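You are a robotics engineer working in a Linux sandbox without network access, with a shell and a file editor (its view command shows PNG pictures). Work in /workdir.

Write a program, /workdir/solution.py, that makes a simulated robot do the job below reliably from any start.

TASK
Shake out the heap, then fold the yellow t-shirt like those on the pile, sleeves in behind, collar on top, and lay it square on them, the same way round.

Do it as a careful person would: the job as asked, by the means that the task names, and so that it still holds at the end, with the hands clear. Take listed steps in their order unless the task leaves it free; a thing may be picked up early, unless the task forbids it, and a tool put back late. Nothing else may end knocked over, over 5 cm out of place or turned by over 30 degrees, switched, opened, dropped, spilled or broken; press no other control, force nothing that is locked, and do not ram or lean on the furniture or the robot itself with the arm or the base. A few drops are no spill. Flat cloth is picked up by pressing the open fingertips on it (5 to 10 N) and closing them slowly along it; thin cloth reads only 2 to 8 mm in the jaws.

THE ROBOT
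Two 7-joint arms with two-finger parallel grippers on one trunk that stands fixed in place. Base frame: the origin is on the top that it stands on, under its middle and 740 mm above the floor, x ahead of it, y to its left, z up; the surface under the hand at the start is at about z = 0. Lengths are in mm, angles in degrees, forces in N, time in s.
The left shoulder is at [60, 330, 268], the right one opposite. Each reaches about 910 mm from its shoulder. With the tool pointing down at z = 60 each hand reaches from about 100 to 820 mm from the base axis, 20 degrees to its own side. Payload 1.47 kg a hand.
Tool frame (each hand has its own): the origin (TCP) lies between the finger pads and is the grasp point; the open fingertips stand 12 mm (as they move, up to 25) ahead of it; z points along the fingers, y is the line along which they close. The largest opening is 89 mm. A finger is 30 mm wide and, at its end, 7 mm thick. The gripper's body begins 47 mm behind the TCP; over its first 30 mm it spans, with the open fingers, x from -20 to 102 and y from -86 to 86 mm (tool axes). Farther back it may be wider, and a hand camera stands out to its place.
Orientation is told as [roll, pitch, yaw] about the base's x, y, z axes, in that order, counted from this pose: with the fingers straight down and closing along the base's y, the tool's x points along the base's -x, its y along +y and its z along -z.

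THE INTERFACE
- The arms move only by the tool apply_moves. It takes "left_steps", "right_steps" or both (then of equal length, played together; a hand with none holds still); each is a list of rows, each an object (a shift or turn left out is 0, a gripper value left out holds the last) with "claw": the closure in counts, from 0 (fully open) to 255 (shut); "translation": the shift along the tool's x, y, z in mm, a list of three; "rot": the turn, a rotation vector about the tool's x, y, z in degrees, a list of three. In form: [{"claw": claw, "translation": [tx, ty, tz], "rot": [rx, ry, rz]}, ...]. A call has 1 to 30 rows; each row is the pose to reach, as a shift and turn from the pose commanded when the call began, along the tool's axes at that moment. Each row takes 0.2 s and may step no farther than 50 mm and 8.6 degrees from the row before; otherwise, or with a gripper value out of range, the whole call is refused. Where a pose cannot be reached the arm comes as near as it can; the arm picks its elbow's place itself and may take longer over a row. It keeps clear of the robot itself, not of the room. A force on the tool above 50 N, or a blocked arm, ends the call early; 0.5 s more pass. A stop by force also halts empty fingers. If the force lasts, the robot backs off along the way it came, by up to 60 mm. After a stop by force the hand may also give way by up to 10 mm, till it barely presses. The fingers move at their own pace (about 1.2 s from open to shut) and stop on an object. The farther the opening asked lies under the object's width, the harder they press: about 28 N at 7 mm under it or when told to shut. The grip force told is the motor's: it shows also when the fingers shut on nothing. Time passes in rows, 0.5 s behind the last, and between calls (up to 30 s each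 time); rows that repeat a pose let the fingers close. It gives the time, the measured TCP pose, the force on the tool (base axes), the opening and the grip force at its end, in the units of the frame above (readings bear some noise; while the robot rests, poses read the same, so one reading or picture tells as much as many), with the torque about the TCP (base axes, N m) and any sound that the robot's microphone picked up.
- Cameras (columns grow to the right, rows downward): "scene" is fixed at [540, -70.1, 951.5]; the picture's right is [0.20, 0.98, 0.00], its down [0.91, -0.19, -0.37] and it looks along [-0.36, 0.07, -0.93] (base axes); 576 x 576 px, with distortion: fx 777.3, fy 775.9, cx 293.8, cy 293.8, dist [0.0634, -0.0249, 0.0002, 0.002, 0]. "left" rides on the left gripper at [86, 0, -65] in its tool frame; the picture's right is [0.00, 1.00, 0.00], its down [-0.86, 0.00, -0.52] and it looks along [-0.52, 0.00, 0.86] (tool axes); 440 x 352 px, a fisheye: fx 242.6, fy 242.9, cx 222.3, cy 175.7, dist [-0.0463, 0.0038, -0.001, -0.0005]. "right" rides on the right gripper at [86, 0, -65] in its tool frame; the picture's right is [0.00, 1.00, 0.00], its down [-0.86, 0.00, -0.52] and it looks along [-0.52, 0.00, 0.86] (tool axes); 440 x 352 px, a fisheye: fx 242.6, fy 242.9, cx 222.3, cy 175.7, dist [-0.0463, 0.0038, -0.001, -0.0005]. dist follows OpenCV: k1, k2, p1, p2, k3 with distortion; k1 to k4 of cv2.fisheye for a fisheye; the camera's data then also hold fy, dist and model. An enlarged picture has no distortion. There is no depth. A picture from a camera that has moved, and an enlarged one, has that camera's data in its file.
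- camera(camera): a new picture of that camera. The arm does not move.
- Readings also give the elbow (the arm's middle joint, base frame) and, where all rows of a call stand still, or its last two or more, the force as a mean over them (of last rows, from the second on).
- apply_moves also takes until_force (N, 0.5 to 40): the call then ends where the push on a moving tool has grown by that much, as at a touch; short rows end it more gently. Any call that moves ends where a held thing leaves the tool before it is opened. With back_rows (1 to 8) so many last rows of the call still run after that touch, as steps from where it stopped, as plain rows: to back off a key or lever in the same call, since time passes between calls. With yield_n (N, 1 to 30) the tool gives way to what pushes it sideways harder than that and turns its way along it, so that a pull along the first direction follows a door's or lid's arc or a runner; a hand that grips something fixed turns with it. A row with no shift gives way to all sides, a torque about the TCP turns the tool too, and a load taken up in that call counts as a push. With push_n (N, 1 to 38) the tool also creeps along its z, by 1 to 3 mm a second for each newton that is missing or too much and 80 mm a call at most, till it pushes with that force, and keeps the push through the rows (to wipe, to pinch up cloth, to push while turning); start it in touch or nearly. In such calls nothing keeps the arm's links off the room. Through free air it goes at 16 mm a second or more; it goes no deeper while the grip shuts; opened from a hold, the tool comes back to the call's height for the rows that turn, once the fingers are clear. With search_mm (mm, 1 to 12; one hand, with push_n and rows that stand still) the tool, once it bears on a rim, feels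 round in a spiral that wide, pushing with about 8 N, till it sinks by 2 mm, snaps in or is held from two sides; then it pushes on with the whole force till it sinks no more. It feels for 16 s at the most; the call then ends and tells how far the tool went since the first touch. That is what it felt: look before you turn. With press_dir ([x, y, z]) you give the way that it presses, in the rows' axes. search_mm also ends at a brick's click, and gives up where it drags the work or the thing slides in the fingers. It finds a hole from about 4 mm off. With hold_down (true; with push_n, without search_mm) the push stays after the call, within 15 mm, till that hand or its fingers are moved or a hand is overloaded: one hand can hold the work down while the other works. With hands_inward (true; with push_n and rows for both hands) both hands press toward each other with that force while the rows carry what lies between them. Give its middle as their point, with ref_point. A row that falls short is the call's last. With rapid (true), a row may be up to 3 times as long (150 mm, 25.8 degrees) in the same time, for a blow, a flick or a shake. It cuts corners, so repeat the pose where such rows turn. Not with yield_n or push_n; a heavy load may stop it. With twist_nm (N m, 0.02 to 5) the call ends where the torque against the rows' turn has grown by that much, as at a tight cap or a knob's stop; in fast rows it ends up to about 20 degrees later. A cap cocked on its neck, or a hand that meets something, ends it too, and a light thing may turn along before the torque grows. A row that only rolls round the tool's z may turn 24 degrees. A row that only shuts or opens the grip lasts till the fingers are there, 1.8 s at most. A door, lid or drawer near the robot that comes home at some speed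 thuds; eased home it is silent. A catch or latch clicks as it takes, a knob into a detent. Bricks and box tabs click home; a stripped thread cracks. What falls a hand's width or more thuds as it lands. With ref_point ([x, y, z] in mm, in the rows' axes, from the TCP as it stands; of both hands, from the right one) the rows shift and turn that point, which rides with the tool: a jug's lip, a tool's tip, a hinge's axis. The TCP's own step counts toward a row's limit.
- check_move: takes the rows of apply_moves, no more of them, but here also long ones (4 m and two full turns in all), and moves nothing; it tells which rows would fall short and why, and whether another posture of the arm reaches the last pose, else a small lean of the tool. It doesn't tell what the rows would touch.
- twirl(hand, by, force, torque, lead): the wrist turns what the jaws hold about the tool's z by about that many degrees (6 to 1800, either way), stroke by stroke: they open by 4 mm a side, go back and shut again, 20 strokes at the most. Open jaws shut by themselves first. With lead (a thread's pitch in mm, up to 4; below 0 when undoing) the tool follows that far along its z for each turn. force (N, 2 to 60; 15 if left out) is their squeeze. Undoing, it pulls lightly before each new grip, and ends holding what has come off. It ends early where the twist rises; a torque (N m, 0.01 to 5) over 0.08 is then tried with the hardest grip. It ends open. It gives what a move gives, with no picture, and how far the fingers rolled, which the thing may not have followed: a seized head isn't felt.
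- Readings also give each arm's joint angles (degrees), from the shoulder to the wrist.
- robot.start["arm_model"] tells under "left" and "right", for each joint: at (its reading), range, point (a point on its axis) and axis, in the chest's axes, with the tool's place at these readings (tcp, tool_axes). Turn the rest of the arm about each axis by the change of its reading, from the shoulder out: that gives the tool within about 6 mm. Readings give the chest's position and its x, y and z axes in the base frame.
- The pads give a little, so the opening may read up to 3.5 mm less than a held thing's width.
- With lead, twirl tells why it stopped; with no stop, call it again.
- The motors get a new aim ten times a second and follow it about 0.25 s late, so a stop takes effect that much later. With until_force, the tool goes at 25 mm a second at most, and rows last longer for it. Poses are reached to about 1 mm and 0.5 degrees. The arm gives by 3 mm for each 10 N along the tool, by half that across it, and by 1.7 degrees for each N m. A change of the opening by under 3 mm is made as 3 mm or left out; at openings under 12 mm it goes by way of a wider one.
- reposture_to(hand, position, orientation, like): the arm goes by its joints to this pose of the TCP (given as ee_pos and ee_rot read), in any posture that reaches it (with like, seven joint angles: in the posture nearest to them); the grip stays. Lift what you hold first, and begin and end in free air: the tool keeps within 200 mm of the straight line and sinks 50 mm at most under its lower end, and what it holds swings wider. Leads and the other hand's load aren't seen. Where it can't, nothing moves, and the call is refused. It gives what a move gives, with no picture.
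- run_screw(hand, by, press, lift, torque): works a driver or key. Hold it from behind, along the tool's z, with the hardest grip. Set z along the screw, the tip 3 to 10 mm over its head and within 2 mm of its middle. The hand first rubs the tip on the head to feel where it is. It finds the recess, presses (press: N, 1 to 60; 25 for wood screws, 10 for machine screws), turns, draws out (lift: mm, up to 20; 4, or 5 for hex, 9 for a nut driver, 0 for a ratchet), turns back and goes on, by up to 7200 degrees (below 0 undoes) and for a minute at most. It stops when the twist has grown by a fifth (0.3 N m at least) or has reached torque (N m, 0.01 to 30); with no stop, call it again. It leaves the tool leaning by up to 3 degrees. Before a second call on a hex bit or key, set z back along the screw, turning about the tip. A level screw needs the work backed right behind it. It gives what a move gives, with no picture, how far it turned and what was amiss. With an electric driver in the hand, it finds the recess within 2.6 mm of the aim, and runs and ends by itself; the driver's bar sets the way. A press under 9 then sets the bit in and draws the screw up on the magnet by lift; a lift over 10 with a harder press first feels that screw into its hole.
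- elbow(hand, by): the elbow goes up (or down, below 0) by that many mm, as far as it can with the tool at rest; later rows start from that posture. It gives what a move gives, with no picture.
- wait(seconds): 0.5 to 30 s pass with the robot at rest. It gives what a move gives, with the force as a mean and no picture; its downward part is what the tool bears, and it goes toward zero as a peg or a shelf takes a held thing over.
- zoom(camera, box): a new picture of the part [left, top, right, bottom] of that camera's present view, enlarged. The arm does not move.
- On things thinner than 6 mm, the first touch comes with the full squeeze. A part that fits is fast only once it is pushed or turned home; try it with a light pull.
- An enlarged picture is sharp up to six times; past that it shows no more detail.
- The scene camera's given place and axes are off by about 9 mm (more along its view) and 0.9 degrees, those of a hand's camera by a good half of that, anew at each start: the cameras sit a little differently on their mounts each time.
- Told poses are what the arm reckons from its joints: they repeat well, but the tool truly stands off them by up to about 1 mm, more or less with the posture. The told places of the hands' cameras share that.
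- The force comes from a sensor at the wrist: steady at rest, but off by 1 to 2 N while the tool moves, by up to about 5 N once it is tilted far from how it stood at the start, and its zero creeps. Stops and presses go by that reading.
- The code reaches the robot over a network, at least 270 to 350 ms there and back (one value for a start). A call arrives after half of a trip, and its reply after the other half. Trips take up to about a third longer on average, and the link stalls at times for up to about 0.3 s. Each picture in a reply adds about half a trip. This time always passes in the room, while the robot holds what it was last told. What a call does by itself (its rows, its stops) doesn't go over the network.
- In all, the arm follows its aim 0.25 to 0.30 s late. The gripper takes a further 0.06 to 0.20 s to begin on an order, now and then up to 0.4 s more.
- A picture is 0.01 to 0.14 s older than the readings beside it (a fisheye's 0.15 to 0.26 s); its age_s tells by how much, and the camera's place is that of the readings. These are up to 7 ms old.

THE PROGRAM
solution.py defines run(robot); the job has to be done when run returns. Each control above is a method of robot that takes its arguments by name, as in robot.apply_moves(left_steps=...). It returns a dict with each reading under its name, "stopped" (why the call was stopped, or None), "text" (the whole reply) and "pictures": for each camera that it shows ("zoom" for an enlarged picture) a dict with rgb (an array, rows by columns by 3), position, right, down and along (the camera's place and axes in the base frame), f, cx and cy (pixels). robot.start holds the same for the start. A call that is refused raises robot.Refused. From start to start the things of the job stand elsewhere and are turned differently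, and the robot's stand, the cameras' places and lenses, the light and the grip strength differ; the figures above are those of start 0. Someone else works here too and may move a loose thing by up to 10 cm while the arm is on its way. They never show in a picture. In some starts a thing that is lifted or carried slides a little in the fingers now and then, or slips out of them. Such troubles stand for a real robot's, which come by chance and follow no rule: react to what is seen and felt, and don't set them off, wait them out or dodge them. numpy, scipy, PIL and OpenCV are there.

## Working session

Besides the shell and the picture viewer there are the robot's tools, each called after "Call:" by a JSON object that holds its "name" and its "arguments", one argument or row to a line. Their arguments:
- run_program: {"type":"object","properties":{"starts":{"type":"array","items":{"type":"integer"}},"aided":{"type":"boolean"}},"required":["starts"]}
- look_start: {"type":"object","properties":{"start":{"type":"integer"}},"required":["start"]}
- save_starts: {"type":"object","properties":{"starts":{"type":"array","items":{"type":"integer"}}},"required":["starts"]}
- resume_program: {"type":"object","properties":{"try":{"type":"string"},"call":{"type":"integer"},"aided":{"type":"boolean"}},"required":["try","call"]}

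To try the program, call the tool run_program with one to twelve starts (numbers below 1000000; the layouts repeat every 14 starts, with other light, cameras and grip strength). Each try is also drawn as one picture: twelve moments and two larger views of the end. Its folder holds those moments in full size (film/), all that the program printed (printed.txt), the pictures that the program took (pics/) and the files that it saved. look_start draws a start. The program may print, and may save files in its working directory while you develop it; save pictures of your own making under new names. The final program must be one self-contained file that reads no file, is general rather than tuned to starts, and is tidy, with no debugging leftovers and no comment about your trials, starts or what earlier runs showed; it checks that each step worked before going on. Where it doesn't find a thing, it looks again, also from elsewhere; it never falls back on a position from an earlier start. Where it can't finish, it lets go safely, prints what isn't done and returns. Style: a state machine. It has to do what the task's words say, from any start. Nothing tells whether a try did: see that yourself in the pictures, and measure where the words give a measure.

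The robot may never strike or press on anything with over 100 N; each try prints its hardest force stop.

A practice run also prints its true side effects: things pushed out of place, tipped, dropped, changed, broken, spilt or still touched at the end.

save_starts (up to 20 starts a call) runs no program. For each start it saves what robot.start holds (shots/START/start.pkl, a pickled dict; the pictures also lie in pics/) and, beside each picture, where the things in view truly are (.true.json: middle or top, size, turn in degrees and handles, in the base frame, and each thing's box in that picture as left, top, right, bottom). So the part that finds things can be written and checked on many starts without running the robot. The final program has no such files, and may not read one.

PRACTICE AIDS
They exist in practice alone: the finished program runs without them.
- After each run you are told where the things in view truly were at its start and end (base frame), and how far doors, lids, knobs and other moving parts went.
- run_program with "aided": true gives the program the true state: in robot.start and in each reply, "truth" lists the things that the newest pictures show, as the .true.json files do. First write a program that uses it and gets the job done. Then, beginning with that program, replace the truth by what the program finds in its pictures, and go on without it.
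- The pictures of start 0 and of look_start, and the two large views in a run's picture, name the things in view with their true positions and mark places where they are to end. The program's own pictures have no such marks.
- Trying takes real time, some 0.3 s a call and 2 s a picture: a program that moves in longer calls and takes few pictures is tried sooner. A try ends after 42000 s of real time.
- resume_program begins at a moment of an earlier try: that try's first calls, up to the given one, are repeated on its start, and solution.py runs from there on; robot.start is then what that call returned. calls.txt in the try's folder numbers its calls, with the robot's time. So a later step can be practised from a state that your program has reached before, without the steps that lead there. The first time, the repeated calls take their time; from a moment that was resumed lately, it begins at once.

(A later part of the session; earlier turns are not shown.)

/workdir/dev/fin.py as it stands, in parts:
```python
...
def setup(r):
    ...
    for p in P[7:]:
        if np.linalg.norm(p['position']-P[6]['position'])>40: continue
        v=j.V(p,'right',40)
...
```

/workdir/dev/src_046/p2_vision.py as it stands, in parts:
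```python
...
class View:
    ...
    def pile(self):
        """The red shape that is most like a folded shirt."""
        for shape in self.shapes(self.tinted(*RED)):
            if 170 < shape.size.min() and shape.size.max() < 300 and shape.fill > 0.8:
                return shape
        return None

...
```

Call:
{"name": "run_program", "arguments": {
  "starts": [392,406,379,380,381,382,384,385,386,387,389,391]
}}

```text
start 392: the program ran to its end; ended at 639 s after 187 calls; force stops 0; side effects: none; picture: runs/046_start392/film.png
truly, at the start (base frame, mm): yellow t-shirt middle [383.0, -8.0, 30.0], its own corners (two of the hem, then the upper outer ends) [[449.0, 39.0, 2.0], [368.0, 19.0, 4.0], [325.0, 56.0, 1.0], [487.0, -22.0, 1.0]], the middle of its top edge [301.0, -69.0, 9.0], 18% lying open; folded red t-shirt middle [475.0, -272.0, 31.0], turned 140.0 degrees; folded grey t-shirt middle [479.0, -277.0, 10.0], turned 138.0 degrees; black thumb nut middle [671.0, -287.0, 7.0], turned 45.0 degrees; black thumb nut middle [713.0, -244.0, 7.0], turned 45.0 degrees; spare sealer middle [705.0, -469.0, 56.0], turned 135.0 degrees; jaw cover middle [769.0, -405.0, 21.0], turned 135.0 degrees; burnt element middle [800.0, -374.0, 19.0], turned 135.0 degrees; scrap tray middle [613.0, -533.0, 13.0], turned 135.0 degrees; strip rest middle [800.0, -374.0, 8.0], turned 135.0 degrees; new element middle [831.0, -343.0, 19.0], turned 135.0 degrees; spare sealer arm middle [847.0, -611.0, 245.0], turned to 115.0 degrees (shut 0.0, open 115.0)
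truly, at the end (base frame, mm): yellow t-shirt middle [486.0, -262.0, 54.0], its own corners (two of the hem, then the upper outer ends) [[460.0, -395.0, 47.0], [371.0, -308.0, 46.0], [423.0, -274.0, 66.0], [542.0, -298.0, 50.0]], the middle of its top edge [402.0, -359.0, 43.0], 28% lying open; folded red t-shirt middle [475.0, -273.0, 31.0], turned 140.0 degrees; folded grey t-shirt middle [479.0, -277.0, 10.0], turned 137.0 degrees; black thumb nut middle [671.0, -287.0, 7.0], turned 45.0 degrees; black thumb nut middle [713.0, -244.0, 7.0], turned 45.0 degrees
truly, parts that move: spare sealer arm turns from 0 (shut) to 115 (open) degrees: 115 at the start, 115 to 115 on the way, 115 at the end
The shirt lies folded on the pile.

start 406: the program ran to its end; ended at 397 s after 122 calls; force stops 0; side effects: none; picture: runs/046_start406/film.png
truly, at the start (base frame, mm): yellow t-shirt middle [384.0, -8.0, 30.0], its own corners (two of the hem, then the upper outer ends) [[449.0, 39.0, 2.0], [369.0, 19.0, 4.0], [325.0, 56.0, 1.0], [488.0, -22.0, 1.0]], the middle of its top edge [301.0, -69.0, 9.0], 18% lying open; folded red t-shirt middle [475.0, -271.0, 31.0], turned 140.0 degrees; folded grey t-shirt middle [479.0, -277.0, 10.0], turned 138.0 degrees; black thumb nut middle [671.0, -287.0, 7.0], turned 45.0 degrees; black thumb nut middle [713.0, -244.0, 7.0], turned 45.0 degrees; spare sealer middle [705.0, -469.0, 56.0], turned 135.0 degrees; jaw cover middle [769.0, -405.0, 21.0], turned 135.0 degrees; scrap tray middle [613.0, -533.0, 13.0], turned 135.0 degrees; burnt element middle [800.0, -374.0, 19.0], turned 135.0 degrees; strip rest middle [800.0, -374.0, 8.0], turned 135.0 degrees; new element middle [831.0,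 -342.0, 19.0], turned 135.0 degrees; spare sealer arm middle [847.0, -611.0, 245.0], turned to 115.0 degrees (shut 0.0, open 115.0)
truly, at the end (base frame, mm): yellow t-shirt middle [489.0, -274.0, 54.0], its own corners (two of the hem, then the upper outer ends) [[474.0, -391.0, 59.0], [385.0, -305.0, 48.0], [443.0, -323.0, 62.0], [558.0, -341.0, 50.0]], the middle of its top edge [420.0, -381.0, 40.0], 30% lying open; folded red t-shirt middle [475.0, -271.0, 31.0], turned 140.0 degrees; folded grey t-shirt middle [479.0, -277.0, 10.0], turned 138.0 degrees; black thumb nut middle [671.0, -287.0, 7.0], turned 45.0 degrees; black thumb nut middle [713.0, -244.0, 7.0], turned 45.0 degrees
truly, parts that move: spare sealer arm turns from 0 (shut) to 115 (open) degrees: 115 at the start, 115 to 115 on the way, 115 at the end
The shirt lies folded on the pile.

start 379: the program ran to its end; ended at 328 s after 96 calls; force stops 0; side effects: none; picture: runs/046_start379/film.png
truly, at the start (base frame, mm): yellow t-shirt middle [369.0, -226.0, 30.0], its own corners (two of the hem, then the upper outer ends) [[445.0, -251.0, 2.0], [382.0, -198.0, 4.0], [386.0, -141.0, 1.0], [418.0, -319.0, 1.0]], the middle of its top edge [271.0, -195.0, 9.0], 18% lying open; folded red t-shirt middle [256.0, -484.0, 31.0], turned 87.0 degrees; folded grey t-shirt middle [259.0, -485.0, 10.0], turned 84.0 degrees; black thumb nut middle [372.0, -627.0, 7.0], turned 0.0 degrees; black thumb nut middle [432.0, -627.0, 7.0], turned 0.0 degrees
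truly, at the end (base frame, mm): yellow t-shirt middle [265.0, -492.0, 54.0], its own corners (two of the hem, then the upper outer ends) [[156.0, -557.0, 46.0], [163.0, -444.0, 52.0], [206.0, -432.0, 66.0], [244.0, -556.0, 50.0]], the middle of its top edge [134.0, -492.0, 41.0], 29% lying open; folded red t-shirt middle [256.0, -484.0, 31.0], turned 87.0 degrees; folded grey t-shirt middle [259.0, -485.0, 10.0], turned 84.0 degrees; white sample pot middle [437.0, 545.0, 20.0], turned 90.0 degrees; black thumb nut middle [372.0, -627.0, 7.0], turned 0.0 degrees; red sample pot middle [352.0, 545.0, 20.0], turned 90.0 degrees; black thumb nut middle [432.0, -627.0, 7.0], turned 0.0 degrees
truly, parts that move: spare sealer arm turns from 0 (shut) to 115 (open) degrees: 115 at the start, 115 to 115 on the way, 115 at the end
The shirt lies folded on the pile.

start 380: the program ran to its end; ended at 313 s after 96 calls; force stops 0; side effects: none; picture: runs/046_start380/film.png
truly, at the start (base frame, mm): yellow t-shirt middle [387.0, -166.0, 30.0], its own corners (two of the hem, then the upper outer ends) [[466.0, -177.0, 2.0], [395.0, -136.0, 4.0], [389.0, -79.0, 1.0], [452.0, -248.0, 1.0]], the middle of its top edge [285.0, -152.0, 9.0], 18% lying open; folded red t-shirt middle [281.0, -434.0, 31.0], turned 89.0 degrees; folded grey t-shirt middle [284.0, -436.0, 10.0], turned 86.0 degrees; black thumb nut middle [372.0, -577.0, 7.0], turned 0.0 degrees; black thumb nut middle [432.0, -577.0, 7.0], turned 0.0 degrees; jaw cover middle [358.0, -730.0, 21.0], turned 90.0 degrees; burnt element middle [402.0, -730.0, 19.0], turned 90.0 degrees; spare sealer middle [267.0, -730.0, 56.0], turned 90.0 degrees; new element middle [446.0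, -730.0, 19.0], turned 90.0 degrees; strip rest middle [402.0, -730.0, 8.0], turned 90.0 degrees
truly, at the end (base frame, mm): yellow t-shirt middle [288.0, -437.0, 56.0], its own corners (two of the hem, then the upper outer ends) [[190.0, -476.0, 49.0], [190.0, -390.0, 52.0], [233.0, -418.0, 69.0], [299.0, -503.0, 50.0]], the middle of its top edge [160.0, -460.0, 38.0], 27% lying open; folded red t-shirt middle [281.0, -434.0, 31.0], turned 89.0 degrees; folded grey t-shirt middle [284.0, -436.0, 10.0], turned 86.0 degrees; black thumb nut middle [372.0, -577.0, 7.0], turned 0.0 degrees; black thumb nut middle [432.0, -577.0, 7.0], turned 0.0 degrees; white sample pot middle [437.0, 595.0, 20.0], turned 90.0 degrees; red sample pot middle [352.0, 595.0, 20.0], turned 90.0 degrees
truly, parts that move: spare sealer arm turns from 0 (shut) to 115 (open) degrees: 115 at the start, 115 to 115 on the way, 115 at the end
The shirt lies folded on the pile.

start 381: the program ran to its end; ended at 1021 s after 291 calls; force stops 0; side effects: none; picture: runs/046_start381/film.png
truly, at the start (base frame, mm): yellow t-shirt middle [359.0, -59.0, 30.0], its own corners (two of the hem, then the upper outer ends) [[440.0, -55.0, 2.0], [361.0, -28.0, 4.0], [345.0, 27.0, 1.0], [439.0, -127.0, 1.0]], the middle of its top edge [257.0, -65.0, 9.0], 18% lying open; folded red t-shirt middle [281.0, -333.0, 31.0], turned 89.0 degrees; black thumb nut middle [432.0, -477.0, 7.0], turned 0.0 degrees; black thumb nut middle [372.0, -477.0, 7.0], turned 0.0 degrees; folded grey t-shirt middle [284.0, -336.0, 10.0], turned 87.0 degrees; burnt element middle [402.0, -630.0, 19.0], turned 90.0 degrees; new element middle [446.0, -630.0, 19.0], turned 90.0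 degrees; jaw cover middle [358.0, -630.0, 21.0], turned 90.0 degrees; strip rest middle [402.0, -630.0, 8.0], turned 90.0 degrees; spare sealer middle [267.0, -630.0, 56.0], turned 90.0 degrees
truly, at the end (base frame, mm): yellow t-shirt middle [287.0, -326.0, 54.0], its own corners (two of the hem, then the upper outer ends) [[177.0, -404.0, 51.0], [198.0, -248.0, 46.0], [219.0, -280.0, 63.0], [264.0, -425.0, 54.0]], the middle of its top edge [154.0, -335.0, 41.0], 31% lying open; folded red t-shirt middle [275.0, -330.0, 31.0], turned 89.0 degrees; folded grey t-shirt middle [278.0, -333.0, 10.0], turned 87.0 degrees; black thumb nut middle [372.0, -477.0, 7.0], turned 0.0 degrees; black thumb nut middle [432.0, -477.0, 7.0], turned 0.0 degrees
truly, parts that move: spare sealer arm turns from 0 (shut) to 115 (open) degrees: 115 at the start, 115 to 115 on the way, 115 at the end
spread: stopped in row 4 (right hand): the held thing left the tool; the commanded pose is now the measured one
The shirt lies folded on the pile.

start 382: the program ran to its end; ended at 384 s after 111 calls; force stops 0; side effects: none; picture: runs/046_start382/film.png
truly, at the start (base frame, mm): yellow t-shirt middle [360.0, -55.0, 30.0], its own corners (two of the hem, then the upper outer ends) [[441.0, -52.0, 2.0], [363.0, -24.0, 4.0], [348.0, 31.0, 1.0], [439.0, -125.0, 1.0]], the middle of its top edge [258.0, -59.0, 9.0], 18% lying open; folded red t-shirt middle [285.0, -330.0, 31.0], turned 96.0 degrees; folded grey t-shirt middle [284.0, -338.0, 10.0], turned 94.0 degrees; black thumb nut middle [372.0, -477.0, 7.0], turned 0.0 degrees; black thumb nut middle [432.0, -477.0, 7.0], turned 0.0 degrees
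truly, at the end (base frame, mm): yellow t-shirt middle [303.0, -334.0, 54.0], its own corners (two of the hem, then the upper outer ends) [[204.0, -418.0, 51.0], [196.0, -271.0, 43.0], [253.0, -311.0, 60.0], [313.0, -395.0, 50.0]], the middle of its top edge [174.0, -360.0, 43.0], 29% lying open; folded red t-shirt middle [285.0, -330.0, 31.0], turned 96.0 degrees; folded grey t-shirt middle [284.0, -338.0, 10.0], turned 94.0 degrees; black thumb nut middle [372.0, -477.0, 7.0], turned 0.0 degrees; black thumb nut middle [432.0, -477.0, 7.0], turned 0.0 degrees; white sample pot middle [437.0, 695.0, 20.0], turned 90.0 degrees
truly, parts that move: spare sealer arm turns from 0 (shut) to 115 (open) degrees: 115 at the start, 115 to 115 on the way, 115 at the end
The shirt lies folded on the pile.

start 384: the program ran to its end; ended at 371 s after 110 calls; force stops 0; side effects: none; picture: runs/046_start384/film.png
truly, at the start (base frame, mm): yellow t-shirt middle [313.0, -166.0, 30.0], its own corners (two of the hem, then the upper outer ends) [[394.0, -167.0, 2.0], [317.0, -135.0, 4.0], [304.0, -80.0, 1.0], [389.0, -239.0, 1.0]], the middle of its top edge [211.0, -166.0, 9.0], 18% lying open; folded red t-shirt middle [264.0, -434.0, 31.0], turned 86.0 degrees; black thumb nut middle [372.0, -577.0, 7.0], turned 0.0 degrees; black thumb nut middle [432.0, -577.0, 7.0], turned 0.0 degrees; folded grey t-shirt middle [266.0, -433.0, 10.0], turned 83.0 degrees; jaw cover middle [358.0, -730.0, 21.0], turned 90.0 degrees; burnt element middle [402.0, -730.0, 19.0], turned 90.0 degrees; new element middle [446.0, -730.0, 19.0], turned 90.0 degrees; spare sealer middle [267.0, -730.0, 56.0], turned 90.0 degrees; strip rest middle [402.0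, -730.0, 8.0], turned 90.0 degrees; scrap tray middle [157.0, -710.0, 13.0], turned 90.0 degrees; spare sealer arm middle [267.0, -931.0, 245.0], turned to 115.0 degrees (shut 0.0, open 115.0)
truly, at the end (base frame, mm): yellow t-shirt middle [287.0, -443.0, 54.0], its own corners (two of the hem, then the upper outer ends) [[171.0, -526.0, 46.0], [183.0, -377.0, 48.0], [249.0, -408.0, 58.0], [277.0, -514.0, 50.0]], the middle of its top edge [156.0, -451.0, 43.0], 30% lying open; folded red t-shirt middle [264.0, -434.0, 31.0], turned 86.0 degrees; folded grey t-shirt middle [266.0, -433.0, 10.0], turned 83.0 degrees; black thumb nut middle [372.0, -577.0, 7.0], turned 0.0 degrees; black thumb nut middle [432.0, -577.0, 7.0], turned 0.0 degrees; white sample pot middle [437.0, 595.0, 20.0], turned 90.0 degrees; red sample pot middle [352.0, 595.0, 20.0], turned 90.0 degrees
truly, parts that move: spare sealer arm turns from 0 (shut) to 115 (open) degrees: 115 at the start, 115 to 115 on the way, 115 at the end
The shirt lies folded on the pile.

start 385: the program ran to its end; ended at 405 s after 124 calls; force stops 0; side effects: none; picture: runs/046_start385/film.png
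truly, at the start (base frame, mm): yellow t-shirt middle [311.0, -318.0, 30.0], its own corners (two of the hem, then the upper outer ends) [[392.0, -326.0, 2.0], [318.0, -288.0, 4.0], [309.0, -232.0, 1.0], [381.0, -397.0, 1.0]], the middle of its top edge [210.0, -311.0, 9.0], 18% lying open; folded red t-shirt middle [172.0, -569.0, 31.0], turned 98.0 degrees; folded grey t-shirt middle [172.0, -578.0, 10.0], turned 95.0 degrees; black thumb nut middle [382.0, -727.0, 7.0], turned 0.0 degrees; black thumb nut middle [322.0, -727.0, 7.0], turned 0.0 degrees
truly, at the end (base frame, mm): yellow t-shirt middle [188.0, -565.0, 55.0], its own corners (two of the hem, then the upper outer ends) [[95.0, -627.0, 45.0], [91.0, -536.0, 45.0], [121.0, -526.0, 72.0], [158.0, -633.0, 50.0]], the middle of its top edge [57.0, -587.0, 43.0], 27% lying open; folded red t-shirt middle [172.0, -569.0, 31.0], turned 98.0 degrees; white sample pot middle [387.0, 445.0, 20.0], turned 90.0 degrees; folded grey t-shirt middle [172.0, -578.0, 10.0], turned 95.0 degrees; red sample pot middle [302.0, 445.0, 20.0], turned 90.0 degrees; green sample pot middle [302.0, 535.0, 20.0], turned 90.0 degrees; black thumb nut middle [322.0, -727.0, 7.0], turned 0.0 degrees; black thumb nut middle [382.0, -727.0, 7.0], turned 0.0 degrees; orange sample pot middle [382.0, 625.0, 20.0], turned 90.0 degrees
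The shirt lies folded on the pile.

start 386: the program ran to its end; ended at 868 s after 239 calls; force stops 0; side effects: none; picture: runs/046_start386/film.png
truly, at the start (base frame, mm): yellow t-shirt middle [269.0, -308.0, 30.0], its own corners (two of the hem, then the upper outer ends) [[341.0, -344.0, 2.0], [286.0, -282.0, 4.0], [298.0, -227.0, 1.0], [305.0, -407.0, 1.0]], the middle of its top edge [177.0, -263.0, 9.0], 18% lying open; folded red t-shirt middle [198.0, -584.0, 31.0], turned 89.0 degrees; folded grey t-shirt middle [201.0, -586.0, 10.0], turned 86.0 degrees
truly, at the end (base frame, mm): yellow t-shirt middle [218.0, -589.0, 54.0], its own corners (two of the hem, then the upper outer ends) [[103.0, -685.0, 48.0], [121.0, -531.0, 43.0], [167.0, -550.0, 60.0], [212.0, -662.0, 50.0]], the middle of its top edge [91.0, -604.0, 44.0], 28% lying open; folded red t-shirt middle [198.0, -584.0, 31.0], turned 89.0 degrees; white sample pot middle [387.0, 445.0, 20.0], turned 90.0 degrees; folded grey t-shirt middle [201.0, -586.0, 10.0], turned 86.0 degrees; red sample pot middle [302.0, 445.0, 20.0], turned 90.0 degrees; black thumb nut middle [322.0, -727.0, 7.0], turned 0.0 degrees; green sample pot middle [302.0, 535.0, 20.0], turned 90.0 degrees; black thumb nut middle [382.0, -727.0, 7.0], turned 0.0 degrees; orange sample pot middle [382.0, 625.0, 20.0], turned 90.0 degrees; spare sealer middle [217.0, -880.0, 56.0], turned 90.0 degrees
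The shirt lies folded on the pile.

start 387: the program ran to its end; ended at 370 s after 108 calls; force stops 0; side effects: none; picture: runs/046_start387/film.png
truly, at the start (base frame, mm): yellow t-shirt middle [305.0, -163.0, 30.0], its own corners (two of the hem, then the upper outer ends) [[384.0, -176.0, 2.0], [313.0, -133.0, 4.0], [308.0, -76.0, 1.0], [369.0, -246.0, 1.0]], the middle of its top edge [204.0, -148.0, 9.0], 18% lying open; folded red t-shirt middle [279.0, -434.0, 31.0], turned 91.0 degrees; folded grey t-shirt middle [282.0, -438.0, 10.0], turned 89.0 degrees; black thumb nut middle [372.0, -577.0, 7.0], turned 0.0 degrees; black thumb nut middle [432.0, -577.0, 7.0], turned 0.0 degrees; jaw cover middle [358.0, -730.0, 21.0], turned 90.0 degrees; spare sealer middle [267.0, -730.0, 56.0], turned 90.0 degrees; burnt element middle [402.0, -730.0, 19.0], turned 90.0 degrees; new element middle [446.0, -730.0, 19.0], turned 90.0 degrees; strip rest middle [402.0, -730.0, 8.0], turned 90.0 degrees; scrap tray middle [157.0, -710.0, 13.0], turned 90.0 degrees; spare sealer arm middle [267.0, -931.0, 245.0], turned to 115.0 degrees (shut 0.0, open 115.0)
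truly, at the end (base frame, mm): yellow t-shirt middle [291.0, -440.0, 55.0], its own corners (two of the hem, then the upper outer ends) [[184.0, -514.0, 46.0], [195.0, -392.0, 47.0], [247.0, -397.0, 73.0], [293.0, -500.0, 50.0]], the middle of its top edge [160.0, -445.0, 43.0], 29% lying open; folded red t-shirt middle [279.0, -434.0, 31.0], turned 91.0 degrees; folded grey t-shirt middle [282.0, -438.0, 10.0], turned 89.0 degrees; black thumb nut middle [372.0, -577.0, 7.0], turned 0.0 degrees; black thumb nut middle [432.0, -577.0, 7.0], turned 0.0 degrees; white sample pot middle [437.0, 595.0, 20.0], turned 90.0 degrees; red sample pot middle [352.0, 595.0, 20.0], turned 90.0 degrees
truly, parts that move: spare sealer arm turns from 0 (shut) to 115 (open) degrees: 115 at the start, 115 to 115 on the way, 115 at the end
The shirt lies folded on the pile.

start 389: the program ran to its end; ended at 483 s after 135 calls; force stops 0; side effects: none; picture: runs/046_start389/film.png
truly, at the start (base frame, mm): yellow t-shirt middle [303.0, -295.0, 30.0], its own corners (two of the hem, then the upper outer ends) [[384.0, -302.0, 2.0], [310.0, -265.0, 4.0], [300.0, -209.0, 1.0], [374.0, -373.0, 1.0]], the middle of its top edge [202.0, -289.0, 9.0], 18% lying open; folded red t-shirt middle [216.0, -575.0, 31.0], turned 94.0 degrees; folded grey t-shirt middle [216.0, -581.0, 10.0], turned 92.0 degrees; black thumb nut middle [382.0, -727.0, 7.0], turned 0.0 degrees; black thumb nut middle [322.0, -727.0, 7.0], turned 0.0 degrees
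truly, at the end (base frame, mm): yellow t-shirt middle [230.0, -578.0, 54.0], its own corners (two of the hem, then the upper outer ends) [[112.0, -627.0, 48.0], [111.0, -535.0, 49.0], [185.0, -540.0, 65.0], [209.0, -662.0, 57.0]], the middle of its top edge [107.0, -583.0, 47.0], 27% lying open; folded red t-shirt middle [216.0, -575.0, 31.0], turned 94.0 degrees; white sample pot middle [387.0, 445.0, 20.0], turned 90.0 degrees; folded grey t-shirt middle [216.0, -581.0, 10.0], turned 92.0 degrees; red sample pot middle [302.0, 445.0, 20.0], turned 90.0 degrees; black thumb nut middle [322.0, -727.0, 7.0], turned 0.0 degrees; green sample pot middle [302.0, 535.0, 20.0], turned 90.0 degrees; black thumb nut middle [382.0, -727.0, 7.0], turned 0.0 degrees; orange sample pot middle [382.0, 625.0, 20.0], turned 90.0 degrees
truly, parts that move: spare sealer arm turns from 0 (shut) to 115 (open) degrees: 115 at the start, 115 to 115 on the way, 115 at the end
The shirt lies folded on the pile.

start 391: the program ran to its end; ended at 811 s after 235 calls; force stops 0; side effects: none; picture: runs/046_start391/film.png
truly, at the start (base frame, mm): yellow t-shirt middle [329.0, -149.0, 30.0], its own corners (two of the hem, then the upper outer ends) [[399.0, -189.0, 2.0], [348.0, -125.0, 4.0], [363.0, -70.0, 1.0], [360.0, -250.0, 1.0]], the middle of its top edge [240.0, -100.0, 9.0], 18% lying open; folded red t-shirt middle [278.0, -428.0, 31.0], turned 97.0 degrees; folded grey t-shirt middle [278.0, -436.0, 10.0], turned 95.0 degrees; black thumb nut middle [372.0, -577.0, 7.0], turned 0.0 degrees; black thumb nut middle [432.0, -577.0, 7.0], turned 0.0 degrees; jaw cover middle [358.0, -730.0, 21.0], turned 90.0 degrees; spare sealer middle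 [267.0, -730.0, 56.0], turned 90.0 degrees; burnt element middle [402.0, -730.0, 19.0], turned 90.0 degrees; new element middle [446.0, -730.0, 19.0], turned 90.0 degrees; strip rest middle [402.0, -730.0, 8.0], turned 90.0 degrees
truly, at the end (base frame, mm): yellow t-shirt middle [298.0, -429.0, 54.0], its own corners (two of the hem, then the upper outer ends) [[196.0, -526.0, 47.0], [186.0, -380.0, 51.0], [251.0, -393.0, 66.0], [299.0, -499.0, 50.0]], the middle of its top edge [174.0, -453.0, 43.0], 29% lying open; folded red t-shirt middle [278.0, -428.0, 31.0], turned 97.0 degrees; folded grey t-shirt middle [278.0, -436.0, 10.0], turned 95.0 degrees; black thumb nut middle [372.0, -577.0, 7.0], turned 0.0 degrees; black thumb nut middle [432.0, -577.0, 7.0], turned 0.0 degrees; white sample pot middle [437.0, 595.0, 20.0], turned 90.0 degrees; red sample pot middle [352.0, 595.0, 20.0], turned 90.0 degrees
truly, parts that move: spare sealer arm turns from 0 (shut) to 115 (open) degrees: 115 at the start, 115 to 115 on the way, 115 at the end
take_sleeve: the collar is not seen
The shirt lies folded on the pile.
```

```bash
cd /workdir; python3 dev/fin.py runs/046_*; LAST=1 K=4 python3 dev/fin.py runs/046_* >/dev/null
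```

```text
380 L2   128 pile 278 -438 241x212 gap  25 shirt  12| misfit  -5 -12 ang  4.9| fold   4 collar  -2 sides   6  -2 | jut  2 rough  6 fill 0.91 crease   58 red  3
381 L3   140 pile 280 -336 244x213 gap  15 shirt   5| misfit   5  15 ang  0.0| fold  -5 collar  -4 sides -12   3 | jut 12 rough  4 fill 0.86 crease   20 red  3
381 L3   248 pile 274 -332 244x215 gap   8 shirt  14| misfit  -3   5 ang  0.8| fold -11 collar -17 sides   0   6 | jut  4 rough  5 fill 0.91 crease   18 red  3
381 L3   343 pile 275 -331 243x213 gap  10 shirt  -2| misfit   0  15 ang  0.0| fold  -1 collar  -5 sides  -6   9 | jut  6 rough  4 fill 0.91 crease    0 red  3
382 L4   145 pile 284 -334 244x215 gap  14 shirt   3| misfit   2  -5 ang  2.1| fold  -6 collar  -6 sides   9   4 | jut  4 rough  3 fill 0.91 crease    0 red  3
384 L6   144 pile 260 -441 246x217 gap  10 shirt   9| misfit   2   1 ang  3.4| fold -11 collar -10 sides   5  11 | jut  3 rough  3 fill 0.91 crease    0 red  3
385 survey looked again
386 survey looked again
386 L8   133 pile 195 -588 247x216 gap  64 shirt  48| misfit  -1  20 ang  0.0| fold   3 collar  -2 sides  -4  15 | jut 16 rough 10 fill 0.85 crease   76 red  3
386 L8   288 pile 195 -587 247x214 gap  65 shirt  61| misfit   0   3 ang -2.3| fold  -8 collar -12 sides   2   6 | jut  5 rough  3 fill 0.88 crease   27 red  3
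387 L9   142 pile 279 -437 244x216 gap  21 shirt  11| misfit   3  -6 ang  1.4| fold  -3 collar  -4 sides   8   5 | jut  5 rough  5 fill 0.91 crease    0 red  3
389 L11  173 pile 215 -579 244x216 gap  68 shirt  61| misfit -10 -12 ang -0.8| fold  -2 collar -15 sides   3  -9 | jut  6 rough  1 fill 0.90 crease    2 red  3
391 L13  145 pile 278 -432 243x215 gap  15 shirt  -1| misfit   1   3 ang  3.1| fold  -2 collar  -2 sides   4  12 | jut  3 rough  4 fill 0.92 crease    0 red  3
391 L13  284 pile 278 -431 245x214 gap  15 shirt  13| misfit  -5   1 ang  2.5| fold  -6 collar -13 sides   5   7 | jut  5 rough  2 fill 0.90 crease    0 red  3
392 L0   127 pile 149 -528 245x217 gap 188 shirt 182| misfit  -8   1 ang  3.5| fold   3 collar -10 sides   9  15 | jut  4 rough  5 fill 0.90 crease   86 red  3
392 L0   229 pile 147 -530 245x217 gap 188 shirt 177| misfit  -5  -4 ang -1.4| fold  -2 collar -12 sides  -2  -3 | jut  4 rough  3 fill 0.91 crease    0 red  3
406 L0   157 pile 148 -530 245x216 gap 189 shirt 180| misfit  -4   6 ang  4.2| fold   3 collar  -4 sides   7  13 | jut  5 rough  4 fill 0.89 crease    0 red  3
```

View /tmp/m0.png

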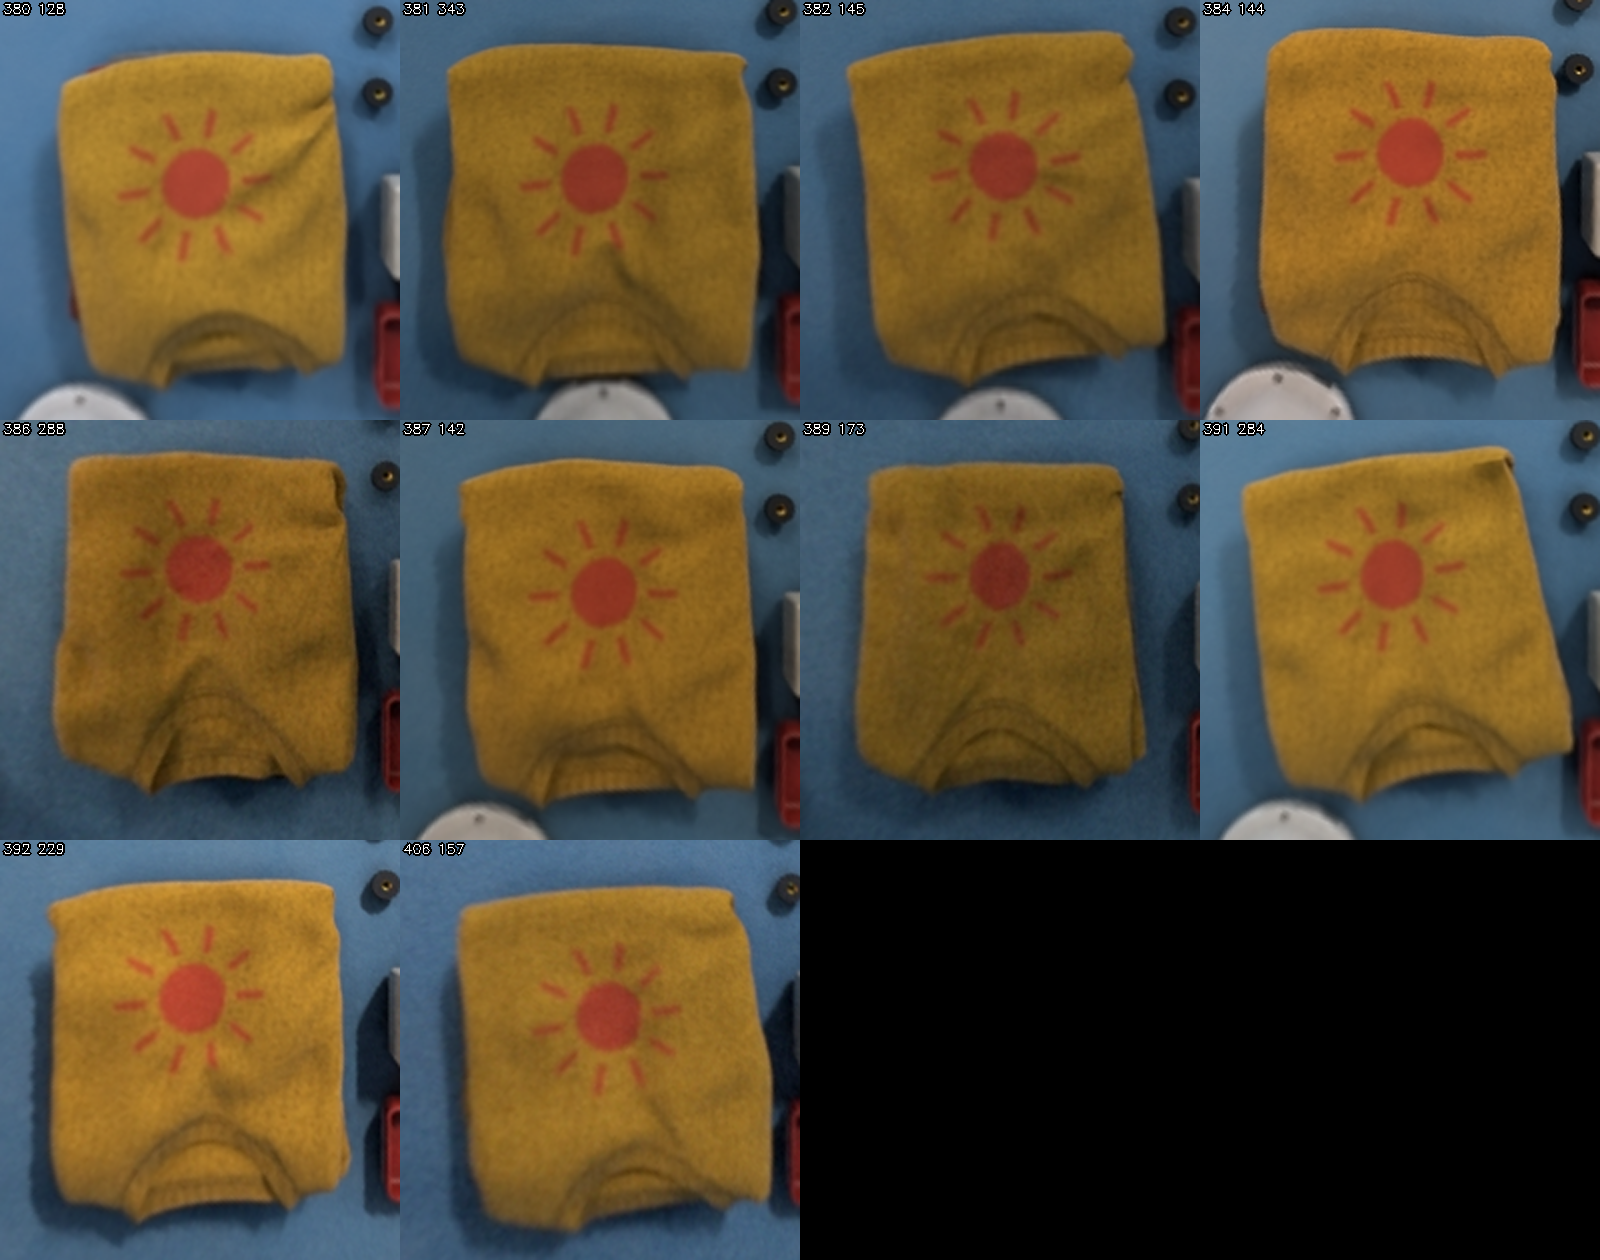

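```bash
cd /workdir && python3 - <<'EOF'
import sys; sys.path.insert(0,'dev')
from fin import *
for r in('runs/046_start379','runs/046_start385'):
    j,P,S=setup(r); print(S,j.pile.centre,j.length,j.width,[(p['n'],p['position'].round().tolist()) for p in [P[6]]+P[-3:]])
EOF
sed -i "s/np.linalg.norm(p\['position'\]-P\[6\]\['position'\])>40/np.linalg.norm(p['position']-P[-1]['position'])>40/" dev/fin.py; K=4 python3 dev/fin.py runs/046_start379 runs/046_start385
```

```text
379 [ 256.27905273 -487.86587524] 245.93918298204426 217.16531252650248 [('021', [403.0, -511.0, 430.0]), ('112', [371.0, -536.0, 432.0]), ('114', [357.0, -12.0, 552.0]), ('128', [370.0, -535.0, 432.0])]
385 survey looked again
385 [ 170.97000122 -570.78997803] 245.52686101013595 215.22248909058624 [('025', [294.0, -625.0, 435.0]), ('138', [241.0, -647.0, 434.0]), ('141', [303.0, -12.0, 552.0]), ('160', [238.0, -647.0, 434.0])]
379 L1   128 pile 255 -487 246x217 gap  21 shirt   9| misfit  -0  -4 ang  2.5| fold   0 collar  -2 sides   7   6 | jut  3 rough  3 fill 0.92 crease    0 red  3
385 survey looked again
385 L7   160 pile 169 -571 246x216 gap  51 shirt  53| misfit   1 -17 ang -1.8| fold  -7 collar -11 sides   5  -9 | jut  5 rough  5 fill 0.90 crease    9 red  3
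```

View /tmp/m0.png

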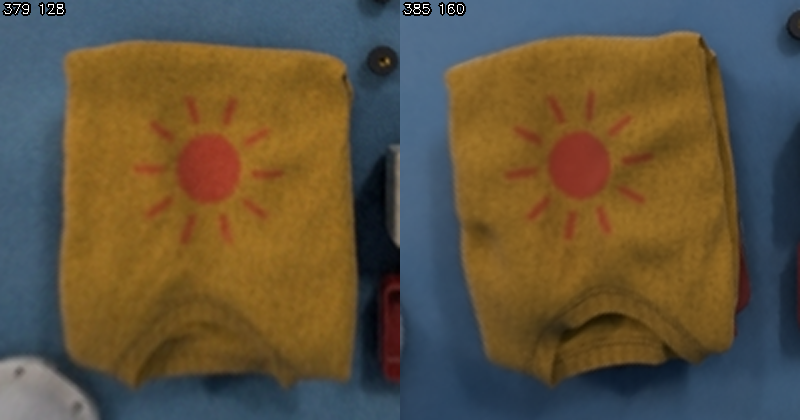

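View /workdir/runs/046_start381/film.png

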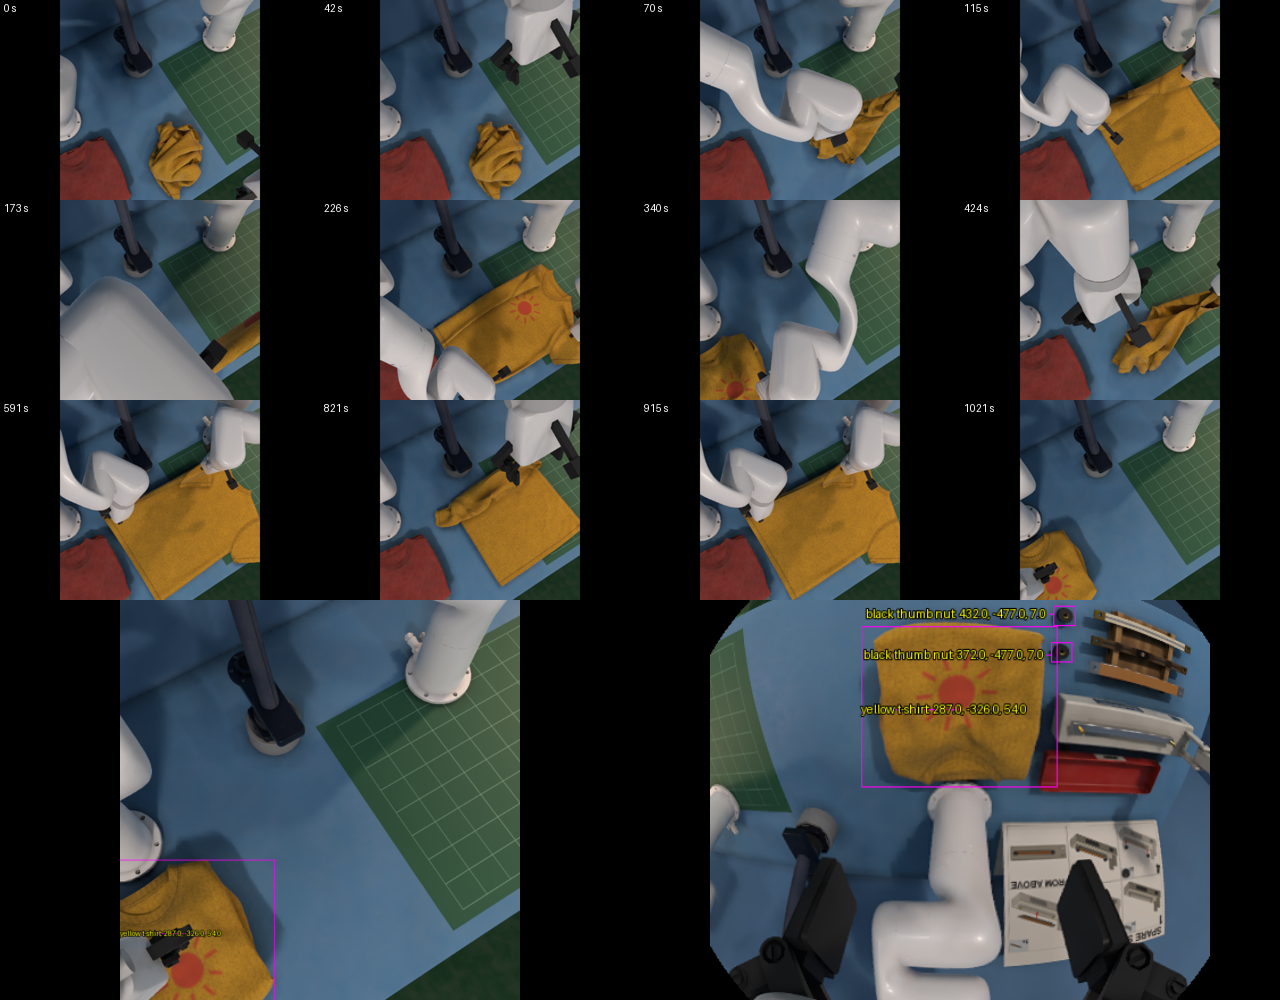

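```bash
cd /workdir && cmp solution.py runs/046_start379/solution.py && echo "identical to the tested file"; grep -nE "open\(|pickle|imread|imwrite|truth|import os" solution.py; wc -l solution.py
```

```text
identical to the tested file
1686 solution.py
```

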